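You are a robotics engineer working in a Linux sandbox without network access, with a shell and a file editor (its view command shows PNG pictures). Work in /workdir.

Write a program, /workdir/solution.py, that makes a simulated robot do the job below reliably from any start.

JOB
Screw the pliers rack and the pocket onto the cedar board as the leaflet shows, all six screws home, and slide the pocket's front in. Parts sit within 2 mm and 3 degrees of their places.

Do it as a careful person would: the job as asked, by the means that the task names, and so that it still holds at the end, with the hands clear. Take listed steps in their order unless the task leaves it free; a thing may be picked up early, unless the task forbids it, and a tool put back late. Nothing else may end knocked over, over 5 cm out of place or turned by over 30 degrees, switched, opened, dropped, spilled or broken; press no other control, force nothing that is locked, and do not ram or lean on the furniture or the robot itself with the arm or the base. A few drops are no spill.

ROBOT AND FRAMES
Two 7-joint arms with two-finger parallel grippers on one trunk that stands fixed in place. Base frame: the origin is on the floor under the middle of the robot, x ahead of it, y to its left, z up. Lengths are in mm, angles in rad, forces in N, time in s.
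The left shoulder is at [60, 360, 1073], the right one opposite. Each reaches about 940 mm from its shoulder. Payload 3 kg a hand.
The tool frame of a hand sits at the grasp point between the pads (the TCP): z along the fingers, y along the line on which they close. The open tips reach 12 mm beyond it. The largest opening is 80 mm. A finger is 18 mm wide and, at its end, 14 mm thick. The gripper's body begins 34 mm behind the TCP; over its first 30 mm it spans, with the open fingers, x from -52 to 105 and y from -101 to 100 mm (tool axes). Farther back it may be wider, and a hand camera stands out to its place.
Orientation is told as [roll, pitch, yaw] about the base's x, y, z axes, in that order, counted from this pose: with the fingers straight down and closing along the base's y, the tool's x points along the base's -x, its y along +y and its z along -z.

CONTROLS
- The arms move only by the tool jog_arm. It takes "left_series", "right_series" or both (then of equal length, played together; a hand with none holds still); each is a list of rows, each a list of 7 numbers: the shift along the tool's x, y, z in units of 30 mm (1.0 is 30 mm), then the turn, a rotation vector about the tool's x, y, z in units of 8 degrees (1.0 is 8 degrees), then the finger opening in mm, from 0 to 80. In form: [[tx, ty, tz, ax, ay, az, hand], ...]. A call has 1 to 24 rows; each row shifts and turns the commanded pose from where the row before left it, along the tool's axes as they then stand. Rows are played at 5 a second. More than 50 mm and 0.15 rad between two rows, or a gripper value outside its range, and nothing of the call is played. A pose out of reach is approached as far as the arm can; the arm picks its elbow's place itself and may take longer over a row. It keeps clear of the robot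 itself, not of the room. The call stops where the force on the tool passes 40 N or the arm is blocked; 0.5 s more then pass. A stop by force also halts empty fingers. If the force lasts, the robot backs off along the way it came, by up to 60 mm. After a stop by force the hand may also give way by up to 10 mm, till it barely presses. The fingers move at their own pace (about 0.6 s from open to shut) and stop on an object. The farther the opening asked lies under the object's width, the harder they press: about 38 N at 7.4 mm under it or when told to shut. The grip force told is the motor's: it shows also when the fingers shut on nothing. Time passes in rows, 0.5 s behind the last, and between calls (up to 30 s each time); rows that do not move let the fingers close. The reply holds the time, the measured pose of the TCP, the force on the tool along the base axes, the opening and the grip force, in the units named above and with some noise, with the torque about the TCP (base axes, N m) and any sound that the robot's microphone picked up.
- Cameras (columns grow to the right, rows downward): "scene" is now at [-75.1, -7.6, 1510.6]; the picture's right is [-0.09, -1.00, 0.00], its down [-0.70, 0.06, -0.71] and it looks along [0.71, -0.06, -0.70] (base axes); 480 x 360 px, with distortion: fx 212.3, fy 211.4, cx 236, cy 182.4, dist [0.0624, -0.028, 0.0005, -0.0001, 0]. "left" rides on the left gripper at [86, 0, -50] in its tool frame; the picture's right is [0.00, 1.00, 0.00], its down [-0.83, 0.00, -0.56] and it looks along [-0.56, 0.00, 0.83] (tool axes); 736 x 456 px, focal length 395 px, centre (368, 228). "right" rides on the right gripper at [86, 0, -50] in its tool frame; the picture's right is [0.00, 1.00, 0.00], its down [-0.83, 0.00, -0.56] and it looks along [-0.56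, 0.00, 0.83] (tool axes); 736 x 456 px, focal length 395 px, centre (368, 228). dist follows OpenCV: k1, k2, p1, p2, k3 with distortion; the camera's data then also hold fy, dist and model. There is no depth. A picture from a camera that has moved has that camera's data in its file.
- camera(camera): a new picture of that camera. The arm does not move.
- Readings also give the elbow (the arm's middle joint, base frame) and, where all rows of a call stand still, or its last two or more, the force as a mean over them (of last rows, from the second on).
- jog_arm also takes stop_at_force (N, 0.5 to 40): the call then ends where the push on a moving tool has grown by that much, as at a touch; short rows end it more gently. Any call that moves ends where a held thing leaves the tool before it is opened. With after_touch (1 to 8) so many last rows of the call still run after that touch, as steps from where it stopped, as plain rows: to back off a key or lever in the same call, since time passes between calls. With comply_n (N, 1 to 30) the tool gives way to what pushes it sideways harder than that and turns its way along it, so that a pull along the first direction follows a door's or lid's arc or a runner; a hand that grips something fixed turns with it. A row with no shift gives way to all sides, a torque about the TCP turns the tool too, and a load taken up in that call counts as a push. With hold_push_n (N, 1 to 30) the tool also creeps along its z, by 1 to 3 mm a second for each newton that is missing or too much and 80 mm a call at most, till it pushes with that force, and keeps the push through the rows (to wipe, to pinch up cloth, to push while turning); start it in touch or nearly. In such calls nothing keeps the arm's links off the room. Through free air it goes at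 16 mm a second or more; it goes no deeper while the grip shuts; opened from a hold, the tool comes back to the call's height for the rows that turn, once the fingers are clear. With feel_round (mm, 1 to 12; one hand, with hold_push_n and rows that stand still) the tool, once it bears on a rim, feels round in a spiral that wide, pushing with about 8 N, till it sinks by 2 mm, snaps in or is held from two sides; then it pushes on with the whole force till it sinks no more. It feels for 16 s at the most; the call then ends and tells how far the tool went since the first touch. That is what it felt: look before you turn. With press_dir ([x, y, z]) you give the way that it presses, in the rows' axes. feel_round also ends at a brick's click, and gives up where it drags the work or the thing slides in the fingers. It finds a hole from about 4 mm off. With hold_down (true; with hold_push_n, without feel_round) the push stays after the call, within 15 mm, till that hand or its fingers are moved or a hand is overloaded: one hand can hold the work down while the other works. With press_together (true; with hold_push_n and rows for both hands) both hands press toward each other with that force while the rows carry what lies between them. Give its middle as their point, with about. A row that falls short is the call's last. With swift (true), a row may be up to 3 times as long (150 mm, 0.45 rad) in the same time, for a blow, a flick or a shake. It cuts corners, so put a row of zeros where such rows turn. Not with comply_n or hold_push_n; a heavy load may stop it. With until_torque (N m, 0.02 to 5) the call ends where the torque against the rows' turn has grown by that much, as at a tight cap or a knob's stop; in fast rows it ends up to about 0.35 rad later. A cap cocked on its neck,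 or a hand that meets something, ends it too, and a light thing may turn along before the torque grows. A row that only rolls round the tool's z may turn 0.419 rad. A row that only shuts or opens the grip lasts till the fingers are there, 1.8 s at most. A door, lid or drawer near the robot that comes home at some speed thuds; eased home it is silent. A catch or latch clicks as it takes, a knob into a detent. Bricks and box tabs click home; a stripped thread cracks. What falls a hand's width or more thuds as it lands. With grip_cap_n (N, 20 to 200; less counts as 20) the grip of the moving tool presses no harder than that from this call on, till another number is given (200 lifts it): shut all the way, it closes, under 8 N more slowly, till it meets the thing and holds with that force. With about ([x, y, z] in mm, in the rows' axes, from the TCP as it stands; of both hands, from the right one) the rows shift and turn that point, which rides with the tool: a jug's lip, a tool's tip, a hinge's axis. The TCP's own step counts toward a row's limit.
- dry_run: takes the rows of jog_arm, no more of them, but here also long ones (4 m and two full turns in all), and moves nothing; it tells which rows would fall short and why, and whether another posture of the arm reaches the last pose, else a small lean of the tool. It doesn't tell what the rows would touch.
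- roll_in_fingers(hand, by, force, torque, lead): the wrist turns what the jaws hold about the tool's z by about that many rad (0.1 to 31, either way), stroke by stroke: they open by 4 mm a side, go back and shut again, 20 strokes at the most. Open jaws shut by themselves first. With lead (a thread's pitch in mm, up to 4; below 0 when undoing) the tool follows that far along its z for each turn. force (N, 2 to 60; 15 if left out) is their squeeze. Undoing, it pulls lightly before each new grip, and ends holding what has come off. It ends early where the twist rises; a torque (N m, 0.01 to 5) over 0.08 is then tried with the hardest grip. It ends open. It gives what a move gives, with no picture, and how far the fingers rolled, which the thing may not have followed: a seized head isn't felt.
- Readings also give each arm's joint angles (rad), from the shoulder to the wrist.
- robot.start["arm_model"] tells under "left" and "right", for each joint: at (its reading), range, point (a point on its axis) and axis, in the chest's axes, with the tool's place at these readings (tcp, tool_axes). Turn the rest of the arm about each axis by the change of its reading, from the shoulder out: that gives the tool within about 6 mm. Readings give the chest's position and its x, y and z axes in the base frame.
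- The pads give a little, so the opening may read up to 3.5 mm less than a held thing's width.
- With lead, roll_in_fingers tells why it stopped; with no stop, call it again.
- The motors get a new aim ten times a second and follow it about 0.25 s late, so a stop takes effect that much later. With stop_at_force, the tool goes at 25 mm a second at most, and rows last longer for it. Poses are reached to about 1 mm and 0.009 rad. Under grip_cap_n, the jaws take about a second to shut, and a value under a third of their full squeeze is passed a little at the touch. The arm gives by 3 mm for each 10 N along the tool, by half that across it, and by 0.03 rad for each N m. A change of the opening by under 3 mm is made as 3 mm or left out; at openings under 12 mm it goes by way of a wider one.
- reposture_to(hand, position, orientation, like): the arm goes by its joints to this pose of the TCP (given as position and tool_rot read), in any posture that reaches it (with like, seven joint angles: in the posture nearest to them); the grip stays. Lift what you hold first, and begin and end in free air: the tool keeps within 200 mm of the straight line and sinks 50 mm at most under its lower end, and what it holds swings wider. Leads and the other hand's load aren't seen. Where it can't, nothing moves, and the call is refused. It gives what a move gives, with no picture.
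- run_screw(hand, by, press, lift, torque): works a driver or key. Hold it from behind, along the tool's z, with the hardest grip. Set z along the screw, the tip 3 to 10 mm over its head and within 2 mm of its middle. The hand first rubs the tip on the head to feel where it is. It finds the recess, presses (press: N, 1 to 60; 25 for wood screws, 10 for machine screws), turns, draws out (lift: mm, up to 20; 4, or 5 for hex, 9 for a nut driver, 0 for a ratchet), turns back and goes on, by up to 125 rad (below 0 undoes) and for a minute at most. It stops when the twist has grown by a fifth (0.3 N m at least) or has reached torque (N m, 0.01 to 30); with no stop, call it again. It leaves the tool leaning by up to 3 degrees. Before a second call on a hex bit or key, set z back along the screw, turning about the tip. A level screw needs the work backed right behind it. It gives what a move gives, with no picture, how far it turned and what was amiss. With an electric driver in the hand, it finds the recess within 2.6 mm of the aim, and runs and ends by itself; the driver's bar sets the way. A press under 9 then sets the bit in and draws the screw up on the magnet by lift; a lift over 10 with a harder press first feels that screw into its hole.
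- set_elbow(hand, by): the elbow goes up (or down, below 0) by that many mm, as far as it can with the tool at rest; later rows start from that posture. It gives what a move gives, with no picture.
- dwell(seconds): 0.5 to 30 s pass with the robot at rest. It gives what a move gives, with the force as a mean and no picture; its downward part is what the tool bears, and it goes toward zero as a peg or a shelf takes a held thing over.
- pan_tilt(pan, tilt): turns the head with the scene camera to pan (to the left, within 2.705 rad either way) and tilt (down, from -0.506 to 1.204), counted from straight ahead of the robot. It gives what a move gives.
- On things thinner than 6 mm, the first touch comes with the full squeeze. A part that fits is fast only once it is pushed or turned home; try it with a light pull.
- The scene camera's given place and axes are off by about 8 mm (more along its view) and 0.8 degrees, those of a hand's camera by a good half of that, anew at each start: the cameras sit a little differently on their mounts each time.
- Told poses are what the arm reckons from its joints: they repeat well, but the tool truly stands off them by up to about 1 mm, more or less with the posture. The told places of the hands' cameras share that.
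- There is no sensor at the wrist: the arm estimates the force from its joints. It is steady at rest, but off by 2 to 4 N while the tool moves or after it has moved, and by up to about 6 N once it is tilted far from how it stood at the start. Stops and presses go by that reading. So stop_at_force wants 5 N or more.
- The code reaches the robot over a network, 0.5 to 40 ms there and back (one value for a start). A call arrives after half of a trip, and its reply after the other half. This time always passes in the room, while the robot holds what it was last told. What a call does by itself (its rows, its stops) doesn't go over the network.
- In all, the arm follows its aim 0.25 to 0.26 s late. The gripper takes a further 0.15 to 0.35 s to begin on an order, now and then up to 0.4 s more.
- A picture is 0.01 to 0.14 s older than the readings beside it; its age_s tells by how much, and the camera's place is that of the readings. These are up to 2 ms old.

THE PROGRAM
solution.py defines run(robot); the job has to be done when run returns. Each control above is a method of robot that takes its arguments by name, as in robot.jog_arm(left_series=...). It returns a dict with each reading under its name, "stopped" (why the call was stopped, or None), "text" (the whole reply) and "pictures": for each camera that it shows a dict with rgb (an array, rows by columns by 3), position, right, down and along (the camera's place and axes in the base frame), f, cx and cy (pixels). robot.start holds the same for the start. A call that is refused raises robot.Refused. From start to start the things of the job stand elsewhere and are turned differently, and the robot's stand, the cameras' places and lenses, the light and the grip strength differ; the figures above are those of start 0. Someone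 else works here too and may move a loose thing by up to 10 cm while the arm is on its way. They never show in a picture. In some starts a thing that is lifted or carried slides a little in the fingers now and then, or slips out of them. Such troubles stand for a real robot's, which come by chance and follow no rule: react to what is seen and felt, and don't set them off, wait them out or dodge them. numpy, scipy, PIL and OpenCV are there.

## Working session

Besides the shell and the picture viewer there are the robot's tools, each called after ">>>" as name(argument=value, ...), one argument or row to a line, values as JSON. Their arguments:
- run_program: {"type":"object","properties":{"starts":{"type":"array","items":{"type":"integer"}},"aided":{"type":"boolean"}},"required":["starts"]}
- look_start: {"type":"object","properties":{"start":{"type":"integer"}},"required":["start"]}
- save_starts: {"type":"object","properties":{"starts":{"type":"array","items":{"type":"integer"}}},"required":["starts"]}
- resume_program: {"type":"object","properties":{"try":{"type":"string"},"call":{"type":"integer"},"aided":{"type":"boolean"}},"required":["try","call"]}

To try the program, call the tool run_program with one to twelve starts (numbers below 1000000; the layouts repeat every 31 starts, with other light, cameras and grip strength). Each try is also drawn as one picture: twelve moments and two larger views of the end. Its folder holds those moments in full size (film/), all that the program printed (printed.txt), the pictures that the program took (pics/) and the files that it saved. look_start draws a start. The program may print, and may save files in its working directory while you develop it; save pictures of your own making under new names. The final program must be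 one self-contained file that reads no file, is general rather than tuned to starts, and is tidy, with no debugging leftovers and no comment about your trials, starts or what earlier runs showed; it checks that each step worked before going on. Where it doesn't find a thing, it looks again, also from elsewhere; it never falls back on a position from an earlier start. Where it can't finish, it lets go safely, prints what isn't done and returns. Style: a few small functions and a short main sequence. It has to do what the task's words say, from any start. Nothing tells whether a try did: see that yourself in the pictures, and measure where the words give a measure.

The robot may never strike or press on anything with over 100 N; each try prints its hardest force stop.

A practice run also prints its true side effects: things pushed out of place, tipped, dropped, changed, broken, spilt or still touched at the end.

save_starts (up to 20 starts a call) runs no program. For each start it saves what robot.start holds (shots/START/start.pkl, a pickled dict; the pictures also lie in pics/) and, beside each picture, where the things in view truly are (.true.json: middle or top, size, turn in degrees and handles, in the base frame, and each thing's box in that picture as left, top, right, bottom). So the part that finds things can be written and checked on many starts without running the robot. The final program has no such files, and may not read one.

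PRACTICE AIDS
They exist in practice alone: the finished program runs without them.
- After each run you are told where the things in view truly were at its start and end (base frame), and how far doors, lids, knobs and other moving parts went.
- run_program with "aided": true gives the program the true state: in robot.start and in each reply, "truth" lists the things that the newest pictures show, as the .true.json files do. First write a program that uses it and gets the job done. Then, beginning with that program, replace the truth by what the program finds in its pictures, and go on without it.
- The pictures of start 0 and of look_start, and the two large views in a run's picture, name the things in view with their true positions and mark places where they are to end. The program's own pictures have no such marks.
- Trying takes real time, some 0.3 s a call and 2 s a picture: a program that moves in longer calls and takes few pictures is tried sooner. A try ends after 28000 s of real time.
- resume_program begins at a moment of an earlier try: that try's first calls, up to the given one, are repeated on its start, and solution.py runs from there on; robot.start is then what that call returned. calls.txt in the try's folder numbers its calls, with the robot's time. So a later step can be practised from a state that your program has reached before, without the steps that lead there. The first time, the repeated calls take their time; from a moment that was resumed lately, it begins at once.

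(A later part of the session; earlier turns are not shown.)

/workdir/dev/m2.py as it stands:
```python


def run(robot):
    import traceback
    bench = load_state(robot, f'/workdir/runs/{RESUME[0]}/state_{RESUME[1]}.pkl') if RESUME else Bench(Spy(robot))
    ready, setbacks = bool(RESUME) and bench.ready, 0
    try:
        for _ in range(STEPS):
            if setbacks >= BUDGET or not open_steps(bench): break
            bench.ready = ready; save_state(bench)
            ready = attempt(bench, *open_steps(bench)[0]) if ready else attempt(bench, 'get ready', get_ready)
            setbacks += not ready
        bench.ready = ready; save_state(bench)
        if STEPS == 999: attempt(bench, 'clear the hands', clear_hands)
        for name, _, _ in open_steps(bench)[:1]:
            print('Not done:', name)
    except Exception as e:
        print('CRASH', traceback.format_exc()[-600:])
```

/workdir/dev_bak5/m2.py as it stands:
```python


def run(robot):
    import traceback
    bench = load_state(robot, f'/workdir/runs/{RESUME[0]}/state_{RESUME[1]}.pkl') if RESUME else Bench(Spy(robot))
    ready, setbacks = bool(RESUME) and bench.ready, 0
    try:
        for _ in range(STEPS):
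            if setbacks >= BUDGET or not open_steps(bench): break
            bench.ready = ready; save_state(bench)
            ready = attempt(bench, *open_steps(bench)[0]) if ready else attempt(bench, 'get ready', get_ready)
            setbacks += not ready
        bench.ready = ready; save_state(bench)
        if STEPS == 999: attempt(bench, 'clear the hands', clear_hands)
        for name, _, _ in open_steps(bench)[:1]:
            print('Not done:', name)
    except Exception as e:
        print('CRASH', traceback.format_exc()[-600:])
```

```bash
cd /workdir/dev; wc -l p*.py m2.py dbg.py; cat p1.py
```

```text
  468 p1.py
  269 p1_old.py
  133 p2.py
  168 p3.py
  299 p4.py
  422 p5.py
   15 picks.py
   24 picks2.py
    9 pp.py
   18 m2.py
   55 dbg.py
 1880 total
"""Builds the holder board of the leaflet: pliers rack, pocket and the pocket's front.

Poses are 4x4 matrices in the base frame (mm, rad). A part's frame lies in the middle of its
underside with x along its length; the board's x runs from the rack to the pocket.
"""
import itertools

import cv2
import numpy as np
from numpy.linalg import inv, norm
from scipy.optimize import least_squares
from scipy.spatial import ConvexHull
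from scipy.spatial.transform import Rotation

TABLE = 740.0
CARRY = TABLE + 88
DRIVER_GRIP = 196.0
QUARTER = np.pi / 2
UP = np.array([0.0, 0.0, 1.0])
DOWN = np.diag([-1.0, 1.0, -1.0, 1.0])


class Setback(Exception):
    """A step has not worked."""


def require(condition, complaint):
    if not condition:
        raise Setback(complaint)


# ---------------------------------------------------------------- poses

def frame(x=0.0, y=0.0, z=0.0, yaw=0.0, pitch=0.0, roll=0.0):
    pose = np.eye(4)
    pose[:3, :3] = Rotation.from_euler('xyz', [roll, pitch, yaw]).as_matrix()
    pose[:3, 3] = x, y, z
    return pose


def hand_at(point, yaw=0.0, tilt=0.0):
    """Tool pose with the fingers down, turned by yaw and leaning forward by tilt."""
    return frame(*point, yaw, -tilt) @ DOWN


def apply(pose, points):
    return np.asarray(points, float) @ pose[:3, :3].T + pose[:3, 3]


def raised(pose, height):
    return frame(z=height) @ pose


def yaw_of(pose):
    return np.arctan2(-pose[0, 1], pose[1, 1])


def wrap(angle):
    return (angle + np.pi) % (2 * np.pi) - np.pi


def apart(a, b):
    """Distance and angle between two poses."""
    return norm(a[:3, 3] - b[:3, 3]), Rotation.from_matrix(a[:3, :3].T @ b[:3, :3]).magnitude()


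# ---------------------------------------------------------------- shapes of the things

def box(length, width, top, x=0.0, y=0.0, bottom=0.0):
    return np.array([[x - length / 2, y - width / 2, bottom], [x + length / 2, y + width / 2, top]])


def corners(solid):
    return np.array(list(itertools.product(*solid.T)))


def outline(solid):
    return [(a, b) for a, b in itertools.combinations(corners(solid), 2) if (a != b).sum() == 1]


def circle(x, z, radius):
    points = [(x + radius * np.cos(a), radius * np.sin(a), z) for a in np.linspace(0, 2 * np.pi, 17)]
    return list(zip(points, points[1:]))


class Shape:
    """A thing's edges as points with directions, the boxes it fills, and the tint of its upper face."""

    def __init__(self, name, solids, lines, tint=None, spacing=3.0, face=None, mark=None):
        self.name, self.solids, self.tint, self.mark = name, solids, tint, mark
        self.bounds = np.array([np.min(solids, axis=(0, 1)), np.max(solids, axis=(0, 1))])
        self.size, self.pivot = self.bounds[1] - self.bounds[0], self.bounds.mean(0)
        self.face = self.bounds[1, 2] if face is None else face
        points, directions = [], []
        for a, b in np.array(lines, float):
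            count = max(1, int(norm(b - a) / spacing))
            points += [a + (b - a) * (i + 0.5) / count for i in range(count)]
            directions += [(b - a) / norm(b - a)] * count
        self.points, self.directions = np.array(points), np.array(directions)


def plain_shape(name, solid, tint, holes=()):
    rims = [line for x in holes for line in circle(x, solid[1, 2], 4.2)]
    return Shape(name, [solid], outline(solid) + rims, tint, mark=Shape(name, [solid], rims) if holes else None)


def board_shape():
    recesses = [box(33, 73, 19, x, bottom=16) for x in (-145, -5)]
    recesses += [box(27, 57, 19, x, bottom=16) for x in (66, 146)]
    solids = [box(360, 140, 16)]
    for low, high in recesses:
        x, width = (low[0] + high[0]) / 2, high[0] - low[0]
        solids += [box(width + 8, 4, 19, x, y) for y in (low[1] - 2, high[1] + 2)]
        solids += [box(4, 2 * high[1], 19, side) for side in (low[0] - 2, high[0] + 2)]
    solids += [box(360, 30, 19, y=y) for y in (-55, 55)] + [box(16, 140, 19, x) for x in (-172, 172)]
    lines = [line for solid in [box(360, 140, 19)] + recesses for line in outline(solid)]
    return Shape('board', solids, lines, REDWOOD, spacing=4.0)


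def block_shape():
    """The groove runs along the side toward -y."""
    body, groove = box(56, 26, 20), box(56, 6.3, 15.8, y=-9.85, bottom=9.2)
    solids = [box(56, 26, 9.2), box(56, 26, 20, bottom=15.8), box(56, 19.7, 20, y=3.15)]
    notch = [(a, b) for a, b in outline(groove) if a[1] > -12 or a[2] == b[2]]
    lips = Shape('groove', [body], [((-24, -13, z), (24, -13, z)) for z in (9.2, 15.8)])
    return Shape('grooved block', solids, outline(body) + notch + circle(0, 20, 4.2), REDWOOD, 2.0, mark=lips)


def front_shape():
    plate, lip = box(56, 65, 5, x=-5), box(10, 65, 20, x=28)
    return Shape('pocket front', [plate, lip], outline(plate) + outline(lip), PALE, face=5)


def driver_shape():
    """The electric driver from its tip up: the outline that the holding hand sees, the red bar toward -x."""
    lines = [((-16.5, y, 120), (-16.5, y, 214)) for y in (-20.65, 20.65)] + [((-19.05, -14, 112.85), (-19.05, 14, 112.85))]
    lines += [((-29.75, y, 106), (-20, y, 106)) for y in (-4, 4)] + [((-29.75, -2.5, 96.55), (-29.75, 2.5, 96.55))] * 7
    driver = Shape('driver', [box(37, 37, 220, bottom=114), box(14, 8, 106, x=-22, bottom=98)], lines, spacing=2.0)
    driver.pivot = np.array([0, 0, 210])
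    return driver


# Tints against the table's colour, as logarithms: red over green, green over blue, and red alone.
REDWOOD, WALNUT, PALE, TAN = (0.53, 0.27, 0.75), (0.57, 0.04, 0.15), (0.23, -0.04, 0.85), (0.39, 0.15, 0.65)
STEEL, GREEN = (0.26, -0.09, 0.3), (0, 0, -0.1)

BOARD, BLOCK, FRONT, DRIVER = board_shape(), block_shape(), front_shape(), driver_shape()
SPACER = plain_shape('spacer', box(72, 32, 20), WALNUT, holes=[20])
BAR = plain_shape('pliers bar', box(186, 24, 14), PALE, holes=[-70, 70])
STAND = plain_shape('screw stand', box(90, 60, 28), TAN)
HOLDER = plain_shape('tool block', box(190, 70, 70), TAN, holes=[-42, 42])
PILOTS = np.array([[-145, 20, 16], [-5, 20, 16], [66, 0, 16], [146, 0, 16]], float)
NOWHERE = frame(-5000)


class Thing:
    """A thing of the job. It rides on its carrier (the board, a hand) if it has one."""

    def __init__(self, shape, pose=NOWHERE):
        self.shape, self.last_seen, self.known = shape, None, shape not in (SPACER, BLOCK)
        self.started, self.screwed = [], []
        self.put(pose)

    def put(self, pose, carrier=None):
        self.carrier, self.local = carrier, pose if carrier is None else inv(carrier.pose) @ pose

    def lose(self):
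        """Forgets where it is and which way round it lies."""
        self.last_seen, self.known = self.middle, self.shape not in (SPACER, BLOCK)
        self.put(NOWHERE)

    @property
    def pose(self):
        return self.local if self.carrier is None else self.carrier.pose @ self.local

    @property
    def middle(self):
        return apply(self.pose, self.shape.bounds.mean(0))

    @property
    def points(self):
        return apply(self.pose, self.shape.points)

    @property
    def top(self):
        return self.points[:, 2].max()

    def distance(self, points):
        """How far these points lie outside its footprint (below 0 inside)."""
        low, high = self.shape.bounds[:, :2]
        local = apply(inv(self.pose), points)[..., :2]
        beyond = np.maximum(low - local, local - high)
        return norm(beyond.clip(0), axis=-1) + beyond.max(-1).clip(None, 0)

    def gap(self, other):
        return min(self.distance(other.points).min(), other.distance(self.points).min())


# ---------------------------------------------------------------- pictures

def nominal_mount():
    mount, lean = np.eye(4), np.arctan2(0.5613, 0.8277)
    mount[:3] = [[0, -np.cos(lean), -np.sin(lean), 86], [1, 0, 0, 0], [0, -np.sin(lean), np.cos(lean), -50]]
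    return mount


def told_turn(picture):
    """The tool's orientation that goes with the camera axes told in a picture."""
    axes = np.column_stack([picture[key] for key in ('right', 'down', 'along')])
    return Rotation.from_matrix(axes @ nominal_mount()[:3, :3].T).as_matrix()


def table_colour(picture):
    """The colour of the green table top in a picture that shows much of it."""
    rgb = cv2.blur(np.asarray(picture['rgb'], np.float32), (5, 5)) + 6
    redness = np.log(rgb[..., 0] / rgb[..., 1])
    return np.median(rgb[redness < np.percentile(redness, 10) + 0.06], axis=0)


class View:
    """A picture of a hand's camera. The fingers and the known things hide parts of it."""

    def __init__(self, picture, arm, things):
        self.arm, self.tool, self.things, self.focal = arm, arm.pose, things, picture['f']
        self.centre = np.array([picture['cx'], picture['cy']]) - 0.5
        self.image = cv2.GaussianBlur(np.asarray(picture['rgb'], np.float32), (0, 0), 0.7)
        self.fingers = [box(24, 34, 14, y=side * (arm.opening / 2 + 15), bottom=-40) for side in (-1, 1)]

    @property
    def camera(self):
        return self.tool @ self.arm.mount

    def project(self, points):
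        local = apply(inv(self.camera), points)
        return self.centre + self.focal * local[..., :2] / np.maximum(local[..., 2:], 1.0)

    def on_plane(self, pixels, height):
        """The points at that height which these pixels show."""
        flat = (np.asarray(pixels, float) - self.centre) / self.focal
        rays = np.concatenate([flat, np.ones_like(flat[..., :1])], -1) @ self.camera[:3, :3].T
        return self.camera[:3, 3] + rays * (height - self.camera[2, 3]) / np.minimum(rays[..., 2:], -0.05)

    def sample(self, pixels):
        pixels = pixels.astype(np.float32)
        return cv2.remap(self.image, pixels[..., 0], pixels[..., 1], cv2.INTER_LINEAR, borderMode=cv2.BORDER_REPLICATE)

    def likeness(self, points, tint):
        """How well the colours at a grid of points agree with a tint (0 to 1)."""
        rgb = self.sample(self.project(points))
        logs = np.log((rgb + 6) / self.arm.table_colour)
        misfit = np.dstack([-np.diff(logs), logs[..., 0]]) - tint
        overexposed = (rgb[..., [0, 1, 0]] > 240) & (misfit < 0)
        return np.exp(-((misfit / np.where(overexposed, 3, 1) / [0.14, 0.18, 0.6]) ** 2).sum(-1))

    def pieces(self, thing):
        """The thing and what is mounted on it: their poses in its frame and their shapes."""
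        return [(np.eye(4), thing.shape)] + [(part.local, part.shape) for part in self.things if part.carrier is thing]

    def shows(self, points, thing=None, place=None):
        """Which points lie in the picture with nothing in front of them, with that thing taken to be at place."""
        pixels = self.project(points)
        seen = np.all((pixels > 4) & (pixels < np.array(self.image.shape[1::-1]) - 5), axis=-1)
        others = [(other.pose, other.shape.solids) for other in self.things
                  if thing is None or thing not in (other, other.carrier)]
        own = [(place @ local, shape.solids) for local, shape in self.pieces(thing)] if thing else []
        for pose, solids in [(self.tool, self.fingers), *others, *own]:
            eye = apply(inv(pose), self.camera[:3, 3])
            rays = apply(inv(pose), points) - eye + 1e-9
            for low, high in solids:
                a, b = (low + 0.2 - eye) / rays, (high - 0.2 - eye) / rays
                seen &= np.minimum(a, b).max(-1).clip(0) > np.minimum(np.maximum(a, b).min(-1), 1)
        return seen


def grid(pose, half, step):
    """Points of the plane z = 0 of pose, in rows along its x."""
    x, y = np.meshgrid(*[step * np.arange(-(h // step), h // step + 1) for h in np.broadcast_to(half, 2)], indexing='ij')
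    return apply(pose, np.dstack([x, y, 0 * x]))


def edge_profiles(view, thing, pose, free, reach, mark=None):
    """For each visible edge point: the contrast along its normal, and how a change of pose shifts it."""
    shape, pieces = thing.shape, [(np.eye(4), mark)] if mark else view.pieces(thing)
    points = np.vstack([apply(local, piece.points) for local, piece in pieces])
    directions = np.vstack([piece.directions @ local[:3, :3].T for local, piece in pieces])
    seen = view.shows(apply(pose, points), thing, pose)
    require(seen.sum() >= 10, f'the {shape.name} is not in view')
    points = points[seen]
    pixels = view.project(apply(pose, points))
    along = view.project(apply(pose, points + 0.5 * directions[seen])) - pixels
    normals = along[:, ::-1] * [-1, 1] / (norm(along, axis=1, keepdims=True) + 1e-9)
    units = {name: 1.0 if name in 'xyz' else 2 / shape.size.max() for name in free}
    pivot = frame(*shape.pivot)

    def changed(change):
        return pose @ pivot @ frame(**{n: c * units[n] for n, c in zip(free, change)}) @ inv(pivot)

    shifts = np.stack([((view.project(apply(changed(0.1 * e), points)) - pixels) * normals).sum(1) / 0.1
                       for e in np.eye(len(free))], axis=1)
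    span = int(2 * min(np.abs(shifts).sum(1).max() * reach, 150)) + 10
    line = pixels[:, None] + normals[:, None] * (np.arange(-span, span + 1) / 2)[:, None]
    colour = sum(view.sample(line + side * normals[:, None, ::-1] * [-1, 1]) for side in (-1, 0, 1)) / 3
    slope = norm(colour[:, 2:] - colour[:, :-2], axis=2)
    return slope / (norm(colour[:, span], axis=1, keepdims=True) + 60), shifts, changed


def search_pose(view, thing, pose, free, reach):
    """The pose, within reach (mm), at which the most edges of the thing meet contrast."""
    contrast, shifts, changed = edge_profiles(view, thing, pose, free, reach)
    count = int(np.clip(reach * np.abs(shifts).max() / 1.5, 3, 12))
    width = max(1.0, reach * np.abs(shifts).max() / count)
    merit = cv2.dilate(contrast / (contrast + 0.04), np.ones((1, 2 * int(width / 1.5) + 1)))
    merit = cv2.GaussianBlur(merit, (0, 1), width)
    changes = np.array(list(itertools.product(np.linspace(-reach, reach, 2 * count + 1), repeat=len(free))), np.float32)
    some = np.arange(0, len(shifts), 1 + len(shifts) // 220)
    columns = (2 * changes @ shifts[some].T.astype(np.float32) + merit.shape[1] / 2).astype(np.int32)
    return changed(changes[merit[some, columns.clip(0, merit.shape[1] - 1)].sum(1).argmax()])


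def refine_pose(view, thing, pose, free, window):
    """One least-squares step onto the nearest edges; also gives the share of edge points that met one."""
    contrast, shifts, changed = edge_profiles(view, thing, pose, free, 0)
    offsets = (np.arange(contrast.shape[1]) - contrast.shape[1] // 2) / 2
    left, mid, right = contrast[:, :-2], contrast[:, 1:-1], contrast[:, 2:]
    peaks = (mid >= left) & (mid > right) & (np.abs(offsets[1:-1]) <= window)
    best = (mid * peaks / (1 + (offsets[1:-1] / window) ** 2)).argmax(1)
    left, mid, right, peaks = (a[np.arange(len(best)), best] for a in (left, mid, right, peaks))
    gaps = offsets[1:-1][best] + peaks * (right - left) / 4 / (2 * mid - left - right + 1e-9)
    trust, change = peaks * mid / (mid + 0.04), np.zeros(len(free))
    for _ in range(6):
        weights = trust / (1 + ((gaps - shifts @ change) / (window / 3)) ** 2)
        change = np.linalg.solve((shifts.T * weights) @ shifts + 0.3 * np.eye(len(free)), shifts.T @ (weights * gaps))
    return changed(change), np.mean(peaks & (mid > 0.018) & (np.abs(gaps - shifts @ change) < 1.0))


FLAT = ('x', 'y', 'yaw')
ANYHOW = ('x', 'y', 'z', 'yaw', 'pitch', 'roll')


def fit(view, thing, reach=4.0, free=FLAT, fine=None, start=None):
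    """Lays the thing's edges onto the picture, from where it is and from the best place within reach.

    Gives the pose and the match (0 to 1)."""
    poses, fits = [thing.pose if start is None else start], []
    try:
        while reach > 1.0:
            poses[1:] = [search_pose(view, thing, poses[-1], free, reach)]
            reach /= 3.5
        for pose in poses[::-1]:
            for window in (3.0, 2.0, 1.5):
                pose, match = refine_pose(view, thing, pose, fine or free, window)
            fits.append((pose, match))
    except Setback:
        fits.append((poses[-1], 0.0))
    return max(fits, key=lambda found: found[1])


def face_of(shape, pose):
    """A grid of points on the upper face of a thing at that pose."""
    return grid(pose @ frame(z=shape.face), 0.4 * shape.size[:2], shape.size[1] / 8)


def share_shown(view, thing, pose):
    return view.shows(face_of(thing.shape, pose), thing, pose).mean()


def tint_match(view, thing, pose):
    """How well the visible upper face of the thing, at that pose, has its tint."""
    points = face_of(thing.shape, pose)
    seen = view.shows(points, thing, pose)
    return view.likeness(points, thing.shape.tint)[seen].mean() if seen.any() else 0.0


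def confirm(view, thing, reach=6.0):
    """Corrects the thing's pose by the view; False if the view does not show it there."""
    if thing.shape is BOARD:
        pose, match = fit(view, thing, reach, fine=('z', *FLAT), start=raised(thing.pose, TABLE - thing.pose[2, 3]))
    else:
        pose, match = fit(view, thing, reach)
    tint = tint_match(view, thing, pose)
    log('confirm', thing.shape.name, desc(pose)[:4], np.round([*apart(pose, thing.pose), match, tint], 2))
    if match < 0.45 or match + tint < 0.9:
        return False
    thing.put(pose, thing.carrier)
    return True


def expect(view, thing, reach=6.0):
    """As confirm, but a thing that is not there counts as lost."""
    if not confirm(view, thing, reach):
        thing.lose()
        raise Setback(f'the {thing.shape.name} is not where it was seen')


def mark_contrast(view, thing, pose):
    """How clearly the part's hole or groove shows where that pose would have it."""
    try:
        contrast = edge_profiles(view, thing, pose, FLAT, 0, thing.shape.mark)[0]
    except Setback:
        return 0.0
    middle = contrast.shape[1] // 2
    return contrast[:, middle - 3:middle + 4].max(1).mean()


def patches(view, shape, table):
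    """Poses on the table at which a patch has the shape's tint and size, the best first."""
    step = max(2.5, shape.size[1] / 12)
    points = grid(frame(760, view.tool[1, 3], TABLE + shape.face), (260, 480), step)
    likeness = view.likeness(points, shape.tint) * view.shows(points) * (table.margin(points) > -20)
    spread = grid(np.eye(4), norm(shape.size[:2]) / 2 + 5 * step, step)
    yaws, scores = np.linspace(-np.pi, 0, 36, endpoint=False), []
    for yaw in yaws:
        distance = Thing(shape, frame(yaw=yaw)).distance(spread) / step
        inside, around = (0.5 - distance).clip(0, 1), (distance > 1) & (distance < 4)
        scores.append(cv2.filter2D(likeness, -1, inside / inside.sum() - around / around.sum(),
                                   borderType=cv2.BORDER_CONSTANT))
    score, turn = np.max(scores, axis=0), np.argmax(scores, axis=0)
    peaks = np.argwhere((score > 0.25) & (score == cv2.dilate(score, np.ones((11, 11)))))
    return [(score[i, j], frame(*points[i, j, :2], TABLE, yaws[turn[i, j]]))
            for i, j in sorted(peaks, key=lambda peak: -score[tuple(peak)])[:4]]


def sightings(view, thing, table):
    """Poses at which the view shows such a thing on the table, each with its merit."""
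    found = []
    for score, pose in patches(view, thing.shape, table):
        turns = range(4) if thing.shape is FRONT else (0, 2)
        pose, match = max((fit(view, thing, 10, start=pose @ frame(yaw=QUARTER * k)) for k in turns), key=lambda f: f[1])
        if match > 0.45 and score + match > 1.05 and tint_match(view, thing, pose) > 0.3:
            found.append((score + match, pose))
    return found


class Table:
    """The part of the table top that has been seen."""

    def __init__(self):
        self.seen, self.edges = np.empty((0, 2)), None

    def extend(self, view):
        points = grid(frame(750, 0, TABLE), (350, 800), 8)
        green = (view.likeness(points, GREEN) > 0.35) & view.shows(points)
        green = cv2.morphologyEx(green.astype(np.uint8), cv2.MORPH_OPEN, np.ones((4, 4)))
        _, labels, stats, _ = cv2.connectedComponentsWithStats(green)
        require(len(stats) > 1, 'the table is not in view')
        hull = ConvexHull(np.vstack([self.seen, points[labels == 1 + stats[1:, cv2.CC_STAT_AREA].argmax(), :2]]))
        self.seen, self.edges = hull.points[hull.vertices], hull.equations

    def margin(self, points):
        """How far these points lie inside its edges."""
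        return -(np.asarray(points)[..., :2] @ self.edges[:, :2].T + self.edges[:, 2]).max(-1)


def pilot_pixel(view, board, pose, hole):
    """Where the picture shows that pilot hole, a dark dot, of a board near that pose; None if it does not."""
    points = grid(pose @ frame(*hole), 7, 0.2)
    if not view.shows(points[::70, ::70] + 4 * UP, board, pose).all():
        return None
    red = view.sample(view.project(points))[..., 0]
    smooth = cv2.GaussianBlur(np.log(red + 10), (0, 0), 5)
    xx, yy, xy = (cv2.Sobel(smooth, -1, *order)[14:-14, 14:-14] for order in ((2, 0), (0, 2), (1, 1)))
    hollow = (xx + yy) / 2 - np.hypot((xx - yy) / 2, xy)
    if hollow.max() < 0.006:
        return None
    i, j = np.unravel_index(hollow.argmax(), hollow.shape)
    patch, places = red[i:i + 29, j:j + 29], points[i:i + 29, j:j + 29]
    weights = (0.85 * np.median(patch) - patch).clip(1e-6) * (norm(places - places[14, 14], axis=-1) < 2.8)
    return view.project(np.average(places.reshape(-1, 3), axis=0, weights=weights.ravel()))
```

```bash
cd /workdir/dev; cat p2.py p3.py
```

```text
# ---------------------------------------------------------------- arms

class Arm:
    """An arm with its gripper and hand camera."""

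    def __init__(self, robot, side):
        self.robot, self.side, self.sign = robot, side, 1 if side == 'left' else -1
        self.shoulder = np.array([60.0, 360.0 * self.sign, 1073.0])
        self.rest = hand_at((560, 450 * self.sign, 1080))
        self.grip, self.mount, self.calibrated = 80.0, nominal_mount(), False
        self.note(robot.start)
        self.easy_joints = list(self.joints)
        self.table_colour = table_colour(robot.start['pictures'][side])

    def note(self, reply):
        roll, pitch, yaw = reply[f'{self.side}_tool_rot']
        self.pose = frame(*reply[f'{self.side}_position'], yaw, pitch, roll) @ DOWN
        self.opening, self.squeeze, self.joints = (reply[f'{self.side}_{key}'] for key in ('opening', 'finger_force', 'joint angles'))
        return reply

    @property
    def height(self):
        return self.pose[2, 3]

    def holds(self, thing):
        return self.squeeze > 10 and abs(self.opening - thing.width + 0.5) < 3.5

    def bearing(self, point):
        return np.arctan2(*(point[:2] - self.shoulder[:2])[::-1])

    def twist(self, pose):
        """The hand's yaw against the arm's direction, as the wrist has to wind it."""
        middle = -0.79 * self.sign
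        return middle + wrap(yaw_of(pose) - self.bearing(pose[:3, 3]) - middle)

    def slack(self, pose):
        """How far (mm) the pose lies within the arm's reach."""
        wrist = apply(pose, [0, 0, -207]) - self.shoulder
        wound = abs(self.twist(pose) + 0.79 * self.sign)
        return min(715 - np.hypot(norm(wrist[:2]) - 88, wrist[2]), 200 * (2.7 - wound))

    def way(self, start, goal, count):
        """Poses from start to goal, the wrist turning the way round that it can."""
        ends = [[*pose[:3, 3], self.twist(pose) + self.bearing(pose[:3, 3]),
                 *Rotation.from_matrix((pose @ DOWN)[:3, :3]).as_euler('xyz')[1::-1]] for pose in (start, goal)]
        return [frame(*numbers) @ DOWN for numbers in np.linspace(*ends, count + 1)[1:]]

    def steps(self, start, goal, pace):
        angle = sum(apart(a, b)[1] for a, b in itertools.pairwise([start, *self.way(start, goal, 4)]))
        return 1 + int(max(apart(start, goal)[0] / pace, angle / min(0.13, pace / 100)))

    def rows(self, poses):
        changes = [inv(a) @ b for a, b in itertools.pairwise([self.pose, *poses])]
        return [[*(change[:3, 3] / 30).tolist(), *(Rotation.from_matrix(change[:3, :3]).as_rotvec(True) / 8).tolist(),
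                 float(self.grip)] for change in changes]

    def jog(self, rows, **options):
        """Plays rows; gives why they were stopped, if they were."""
        for first in range(0, len(rows), 24):
            reply = self.note(self.robot.jog_arm(**{f'{self.side}_series': rows[first:first + 24]}, **options))
            if reply['stopped']:
                return reply['stopped']
        return None

    def probe(self, *goals, pace=40.0, **options):
        """Goes through these poses, pace mm a row, and comes to rest; gives why it was stopped, if it was."""
        poses = [self.pose]
        for goal in goals:
            poses += self.way(poses[-1], goal, self.steps(poses[-1], goal, pace))
        return self.jog(self.rows(poses[1:] + poses[-1:]), **options)

    def move(self, *goals, **options):
        require(not self.probe(*goals, **options), f'the {self.side} hand has met something')

    def travel(self, goal, height, pace=40.0):
        """Goes to a pose at no less than that height on the way."""
        over = [raised(pose, max(0, height - pose[2, 3])) for pose in (self.pose, goal)]
        self.move(*over, goal, pace=pace)
        if apart(self.pose, goal)[0] > 3:
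            self.move(goal)
        require(apart(self.pose, goal)[0] < 6, f'the {self.side} hand does not get to its place')

    def settle(self, goal, points, within):
        """Comes to a pose until these points (tool frame) lie that near their places, seen from above."""
        aim = goal
        for _ in range(8):
            self.move(raised(aim, 4), aim, pace=12 if aim is goal else 4)
            misses = apply(goal, points) - apply(self.pose, points)
            log('   settle', misses.mean(0).round(2), np.ptp(misses[:, :2], axis=0).max().round(2))
            if norm(misses[:, :2], axis=1).max() < within:
                return
            askew = np.ptp(misses[:, :2], axis=0).max() > 1.5 * within
            aim = self.way(goal, self.pose, 3)[0] if askew else frame(*0.7 * misses.mean(0)) @ self.pose
            within += 0.03
        require(np.abs(misses).max() < 2.5, f'the {self.side} hand does not settle at its place')

    @property
    def wound_up(self):
        return abs(self.joints[0]) > 1.6 or abs(self.joints[2]) > 0.9

    def retire(self):
        """Takes the hand aside and, if the elbow has wandered, gives the arm an easy posture again."""
        if apart(self.pose, self.rest)[0] > 10:
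            self.travel(self.rest, self.height if self.height > TABLE + 260 else TABLE + 130)
        if self.wound_up:
            self.note(self.robot.reposture_to(hand=self.side, position=self.rest[:3, 3].tolist(),
                                              orientation=[0, 0, 0], like=self.easy_joints))

        self.grip = opening
        self.jog(self.rows([self.pose] * (3 + int(abs(opening - self.opening) / 25))))

    def press(self, force, rows=3, shift=(0, 0, 0), **options):
        """Pushes straight down with that force, the hand shifting that much at the start."""
        poses = [frame(*np.multiply(shift, min(1, row / 2))) @ self.pose for row in range(1, rows + 1)]
        return self.jog(self.rows(poses), hold_push_n=force, press_dir=(-self.pose[2, :3]).tolist(), **options)

    def look(self, things):
        picture = self.robot.camera(camera=self.side)['pictures'][self.side]
        self.pose = self.pose.copy()
        self.pose[:3, :3] = told_turn(picture)
        return View(picture, self, things)

    def sight(self, target, distance, yaw, tilt=0.0):
        """A pose in reach from which the camera looks at target."""
        for more, lean in itertools.product((0, 50, 100, 200), np.arange(tilt, tilt + 0.5, 0.05)):
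            pose = hand_at((0, 0, 0), yaw, lean)
            pose[:3, 3] = target - apply(pose @ self.mount, [0, 0, distance + more])
            if self.slack(pose) > 8 and pose[2, 3] > TABLE + 75:
                return pose
        raise Setback(f'the {self.side} camera cannot be brought to look there')


# ---------------------------------------------------------------- finding the things

PARTS = [BAR, FRONT, SPACER, SPACER, BLOCK, BLOCK]
OUTLOOKS = [(500, 220, 1100), (540, 340, 1060), (560, 140, 1080), (420, 260, 1140)]


class Bench:
    """The robot's two arms and what is known of the table and the things on it."""

    def __init__(self, robot):
        self.robot, self.table, self.outlooks = robot, Table(), itertools.cycle(OUTLOOKS)
        self.arms = self.left, self.right = Arm(robot, 'left'), Arm(robot, 'right')
        self.things = [Thing(shape) for shape in (BOARD, HOLDER, STAND, *PARTS)]
        self.board, self.holder, self.stand = self.things[:3]
        self.aim_errors = []

    def all(self, shape):
        return [thing for thing in self.things if thing.shape is shape]

    def loose(self):
        return [thing for thing in self.things if thing.shape in PARTS and thing.carrier is None]

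    def held(self, arm):
        return next((thing for thing in self.things if thing.carrier is arm), None)

    def use(self, arm):
        """Gets the other arm out of this one's way."""
        (self.left if arm is self.right else self.right).retire()
        if arm.wound_up:
            arm.retire()
        return arm

    def lost(self):
        return [thing for thing in self.things if thing.local is NOWHERE]

    def part_at(self, *places):
        """The part that is mounted at one of these places of the board, if there is one."""
        return next((part for part in self.things for place in places
                     if part.carrier is self.board and apart(part.local, place)[0] < 14), None)


def move_both(bench, ways, pace=40.0, **options):
    """Takes both hands through their poses in step."""
    poses = [[arm.pose] for arm in bench.arms]
    for goals in zip(*ways):
        count = max(arm.steps(way[-1], goal, pace) for arm, way, goal in zip(bench.arms, poses, goals))
        for arm, way, goal in zip(bench.arms, poses, goals):
            way += arm.way(way[-1], goal, count)
    series = {f'{arm.side}_series': arm.rows(way[1:] + way[-1:]) for arm, way in zip(bench.arms, poses)}
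    for first in range(0, len(poses[0]), 24):
        reply = bench.robot.jog_arm(**{name: rows[first:first + 24] for name, rows in series.items()}, **options)
        for arm in bench.arms:
            arm.note(reply)
        require(not reply['stopped'], f'the hands were stopped: {reply["stopped"]}')


def find_lost(bench, views):
    """Gives the lost things the places where these views show them."""
    for shape in dict.fromkeys(thing.shape for thing in bench.lost()):
        lost = [thing for thing in bench.lost() if thing.shape is shape]
        found = [sighting for view in views for sighting in sightings(view, lost[0], bench.table)]
        for _, pose in sorted(found, key=lambda sighting: -sighting[0]):
            if lost and all(Thing(shape, pose).gap(other) > -6 for other in bench.things if other.carrier is None):
                lost.pop().put(pose)
                log('found', shape.name, desc(pose)[:4], round(_, 2))


def look_at(bench, point, distance, yaw):
    """A view of that point by the left camera."""
    arm = bench.use(bench.left)
    arm.travel(arm.sight(point, distance, yaw), CARRY + 40)
    return arm.look(bench.things)


def search_near(bench, part):
    """Looks for a dropped part by its edges alone, since it may lie on wood of its own colour."""
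    x, y, _ = part.last_seen
    target = np.array([x, y, TABLE + 20])
    views = [look_at(bench, target, 250, bench.left.bearing(target) + turn) for turn in (-0.5, 0.5)]
    levels = {TABLE} | {round(thing.top) for thing in bench.things if thing.distance(target) < 70 and thing.top < TABLE + 55}
    yaws = np.arange(0, 2 * np.pi if part.shape is FRONT else np.pi, 0.32)
    places = grid(frame(x, y), 48, 16).reshape(-1, 3)
    fits = [fit(views[0], part, 11, start=frame(*place + level * UP, yaw))
            for place, level, yaw in itertools.product(places, levels, yaws)]
    twins = [thing for thing in bench.all(part.shape) if thing is not part]
    best = 1.15
    for pose, _ in sorted(fits, key=lambda found: -found[1] * share_shown(views[0], part, found[0]))[:25]:
        for view in views * 2:
            pose = fit(view, part, 2, fine=ANYHOW, start=pose)[0]
        merit = sum(fit(view, part, 0, start=pose)[1] * share_shown(view, part, pose) for view in views)
        log('near', desc(pose), round(_, 2), round(merit, 2))
        if merit > best and all(twin.distance(pose[:3, 3]) > 0 for twin in twins):
            best = merit
            part.put(pose)


def survey(bench):
    """Checks the places of the known things and finds the others, from one outlook after another."""
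    unchecked = [thing for thing in bench.things if thing.carrier is None and thing not in bench.lost()]
    for x, y, z in itertools.islice(bench.outlooks, len(OUTLOOKS)):
        move_both(bench, [[hand_at((x, y * arm.sign, z))] for arm in bench.arms])
        views = [arm.look(bench.things) for arm in bench.arms]
        for view in views:
            bench.table.extend(view)
        for thing in list(unchecked):
            facing = [view for view in views if share_shown(view, thing, thing.pose) > 0.65]
            if facing:
                unchecked.remove(thing)
                if not any(confirm(view, thing, 10) for view in sorted(facing, key=lambda v: apart(v.tool, thing.pose))):
                    thing.lose()
        find_lost(bench, views)
        if not bench.lost():
            return
    for part in bench.lost():
        if part.shape in PARTS and part.last_seen is not None:
            search_near(bench, part)
    require(not bench.lost(), 'not found: ' + ', '.join(thing.shape.name for thing in bench.lost()))


def pilots_seen(view, board):
    """The board's pilot holes that the view shows, with their pixels, allowing for a camera that sits far off its place."""
    starts = [frame(*shift * view.camera[:3, 2]) @ board.pose for shift in range(-24, 25, 8)]
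    pose, match = max((fit(view, board, 14, fine=ANYHOW, start=start) for start in starts), key=lambda found: found[1])
    dots = [(view, hole, pilot_pixel(view, board, pose, hole)) for hole in PILOTS if match > 0.5]
    return [dot for dot in dots if dot[2] is not None]


def calibrate(bench, arm):
    """Works out how the hand's camera sits on its mount, from several looks at the pilot holes."""
    board, arm.mount = bench.board, nominal_mount()
    start = raised(board.pose, TABLE - board.pose[2, 3])
    target = apply(start, [-55 if bench.use(arm) is bench.left else 50, 10, 16])
    ahead, dots = (arm.bearing(target) + yaw_of(start) + QUARTER) / 2, []
    for turn, distance, tilt in [(0, 340, -0.3), (0.8, 270, 0), (0, 270, 0.25), (-0.8, 270, 0), (0, 210, -0.2)]:
        arm.travel(arm.sight(target, distance, ahead + turn, tilt), 0)
        dots += pilots_seen(arm.look(bench.things), board)
    require(len(dots) >= 10, 'the pilot holes of the board are not seen')

    def misses(numbers):
        arm.mount = nominal_mount() @ frame(*numbers[:3], *numbers[3:6] / 200)
        board.put(start @ frame(*numbers[6:9], numbers[9] / 200))
        seen = [(view.on_plane(pixel, board.pose[2, 3] + hole[2]) - apply(board.pose, hole))[:2]
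                for view, hole, pixel in dots]
        return np.concatenate([np.arcsinh(4 * np.ravel(seen)) / 4, 0.02 * numbers[:6], 0.2 * numbers[8:9]])

    result = least_squares(misses, np.zeros(10))
    log('calib', arm.side, len(dots), result.x.round(2).tolist(), np.percentile(np.abs(result.fun[:-7]), [50, 90, 100]).round(2))
    require(np.percentile(np.abs(misses(result.x)), 80) < 0.4, f'the looks of the {arm.side} camera do not agree')
    board.put(raised(board.pose, TABLE - board.pose[2, 3]))
    arm.calibrated = True


def inspect(bench, part):
    """Looks at a spacer or block from both sides to tell which way round it lies."""
    arm, views = bench.use(bench.left), []
    along = wrap(2 * (yaw_of(part.pose) - arm.bearing(part.middle))) / 2 + arm.bearing(part.middle)
    for turn in (-0.7, 0.7) if part.shape is BLOCK else (0,):
        arm.travel(arm.sight(part.middle, 190, along + turn, 0.15 if turn else -0.2), TABLE + 90)
        views.append(arm.look(bench.things))
        expect(views[-1], part, 12)
    poses = [part.pose, part.pose @ frame(yaw=np.pi)]
    marks = [max(mark_contrast(view, part, pose) for view in views) for pose in poses]
    log('marks', part.shape.name, np.round(marks, 3))
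    require(max(marks) > 1.5 * min(marks), f'it is not clear which way round a {part.shape.name} lies')
    part.put(poses[np.argmax(marks)])
    part.known = True
```

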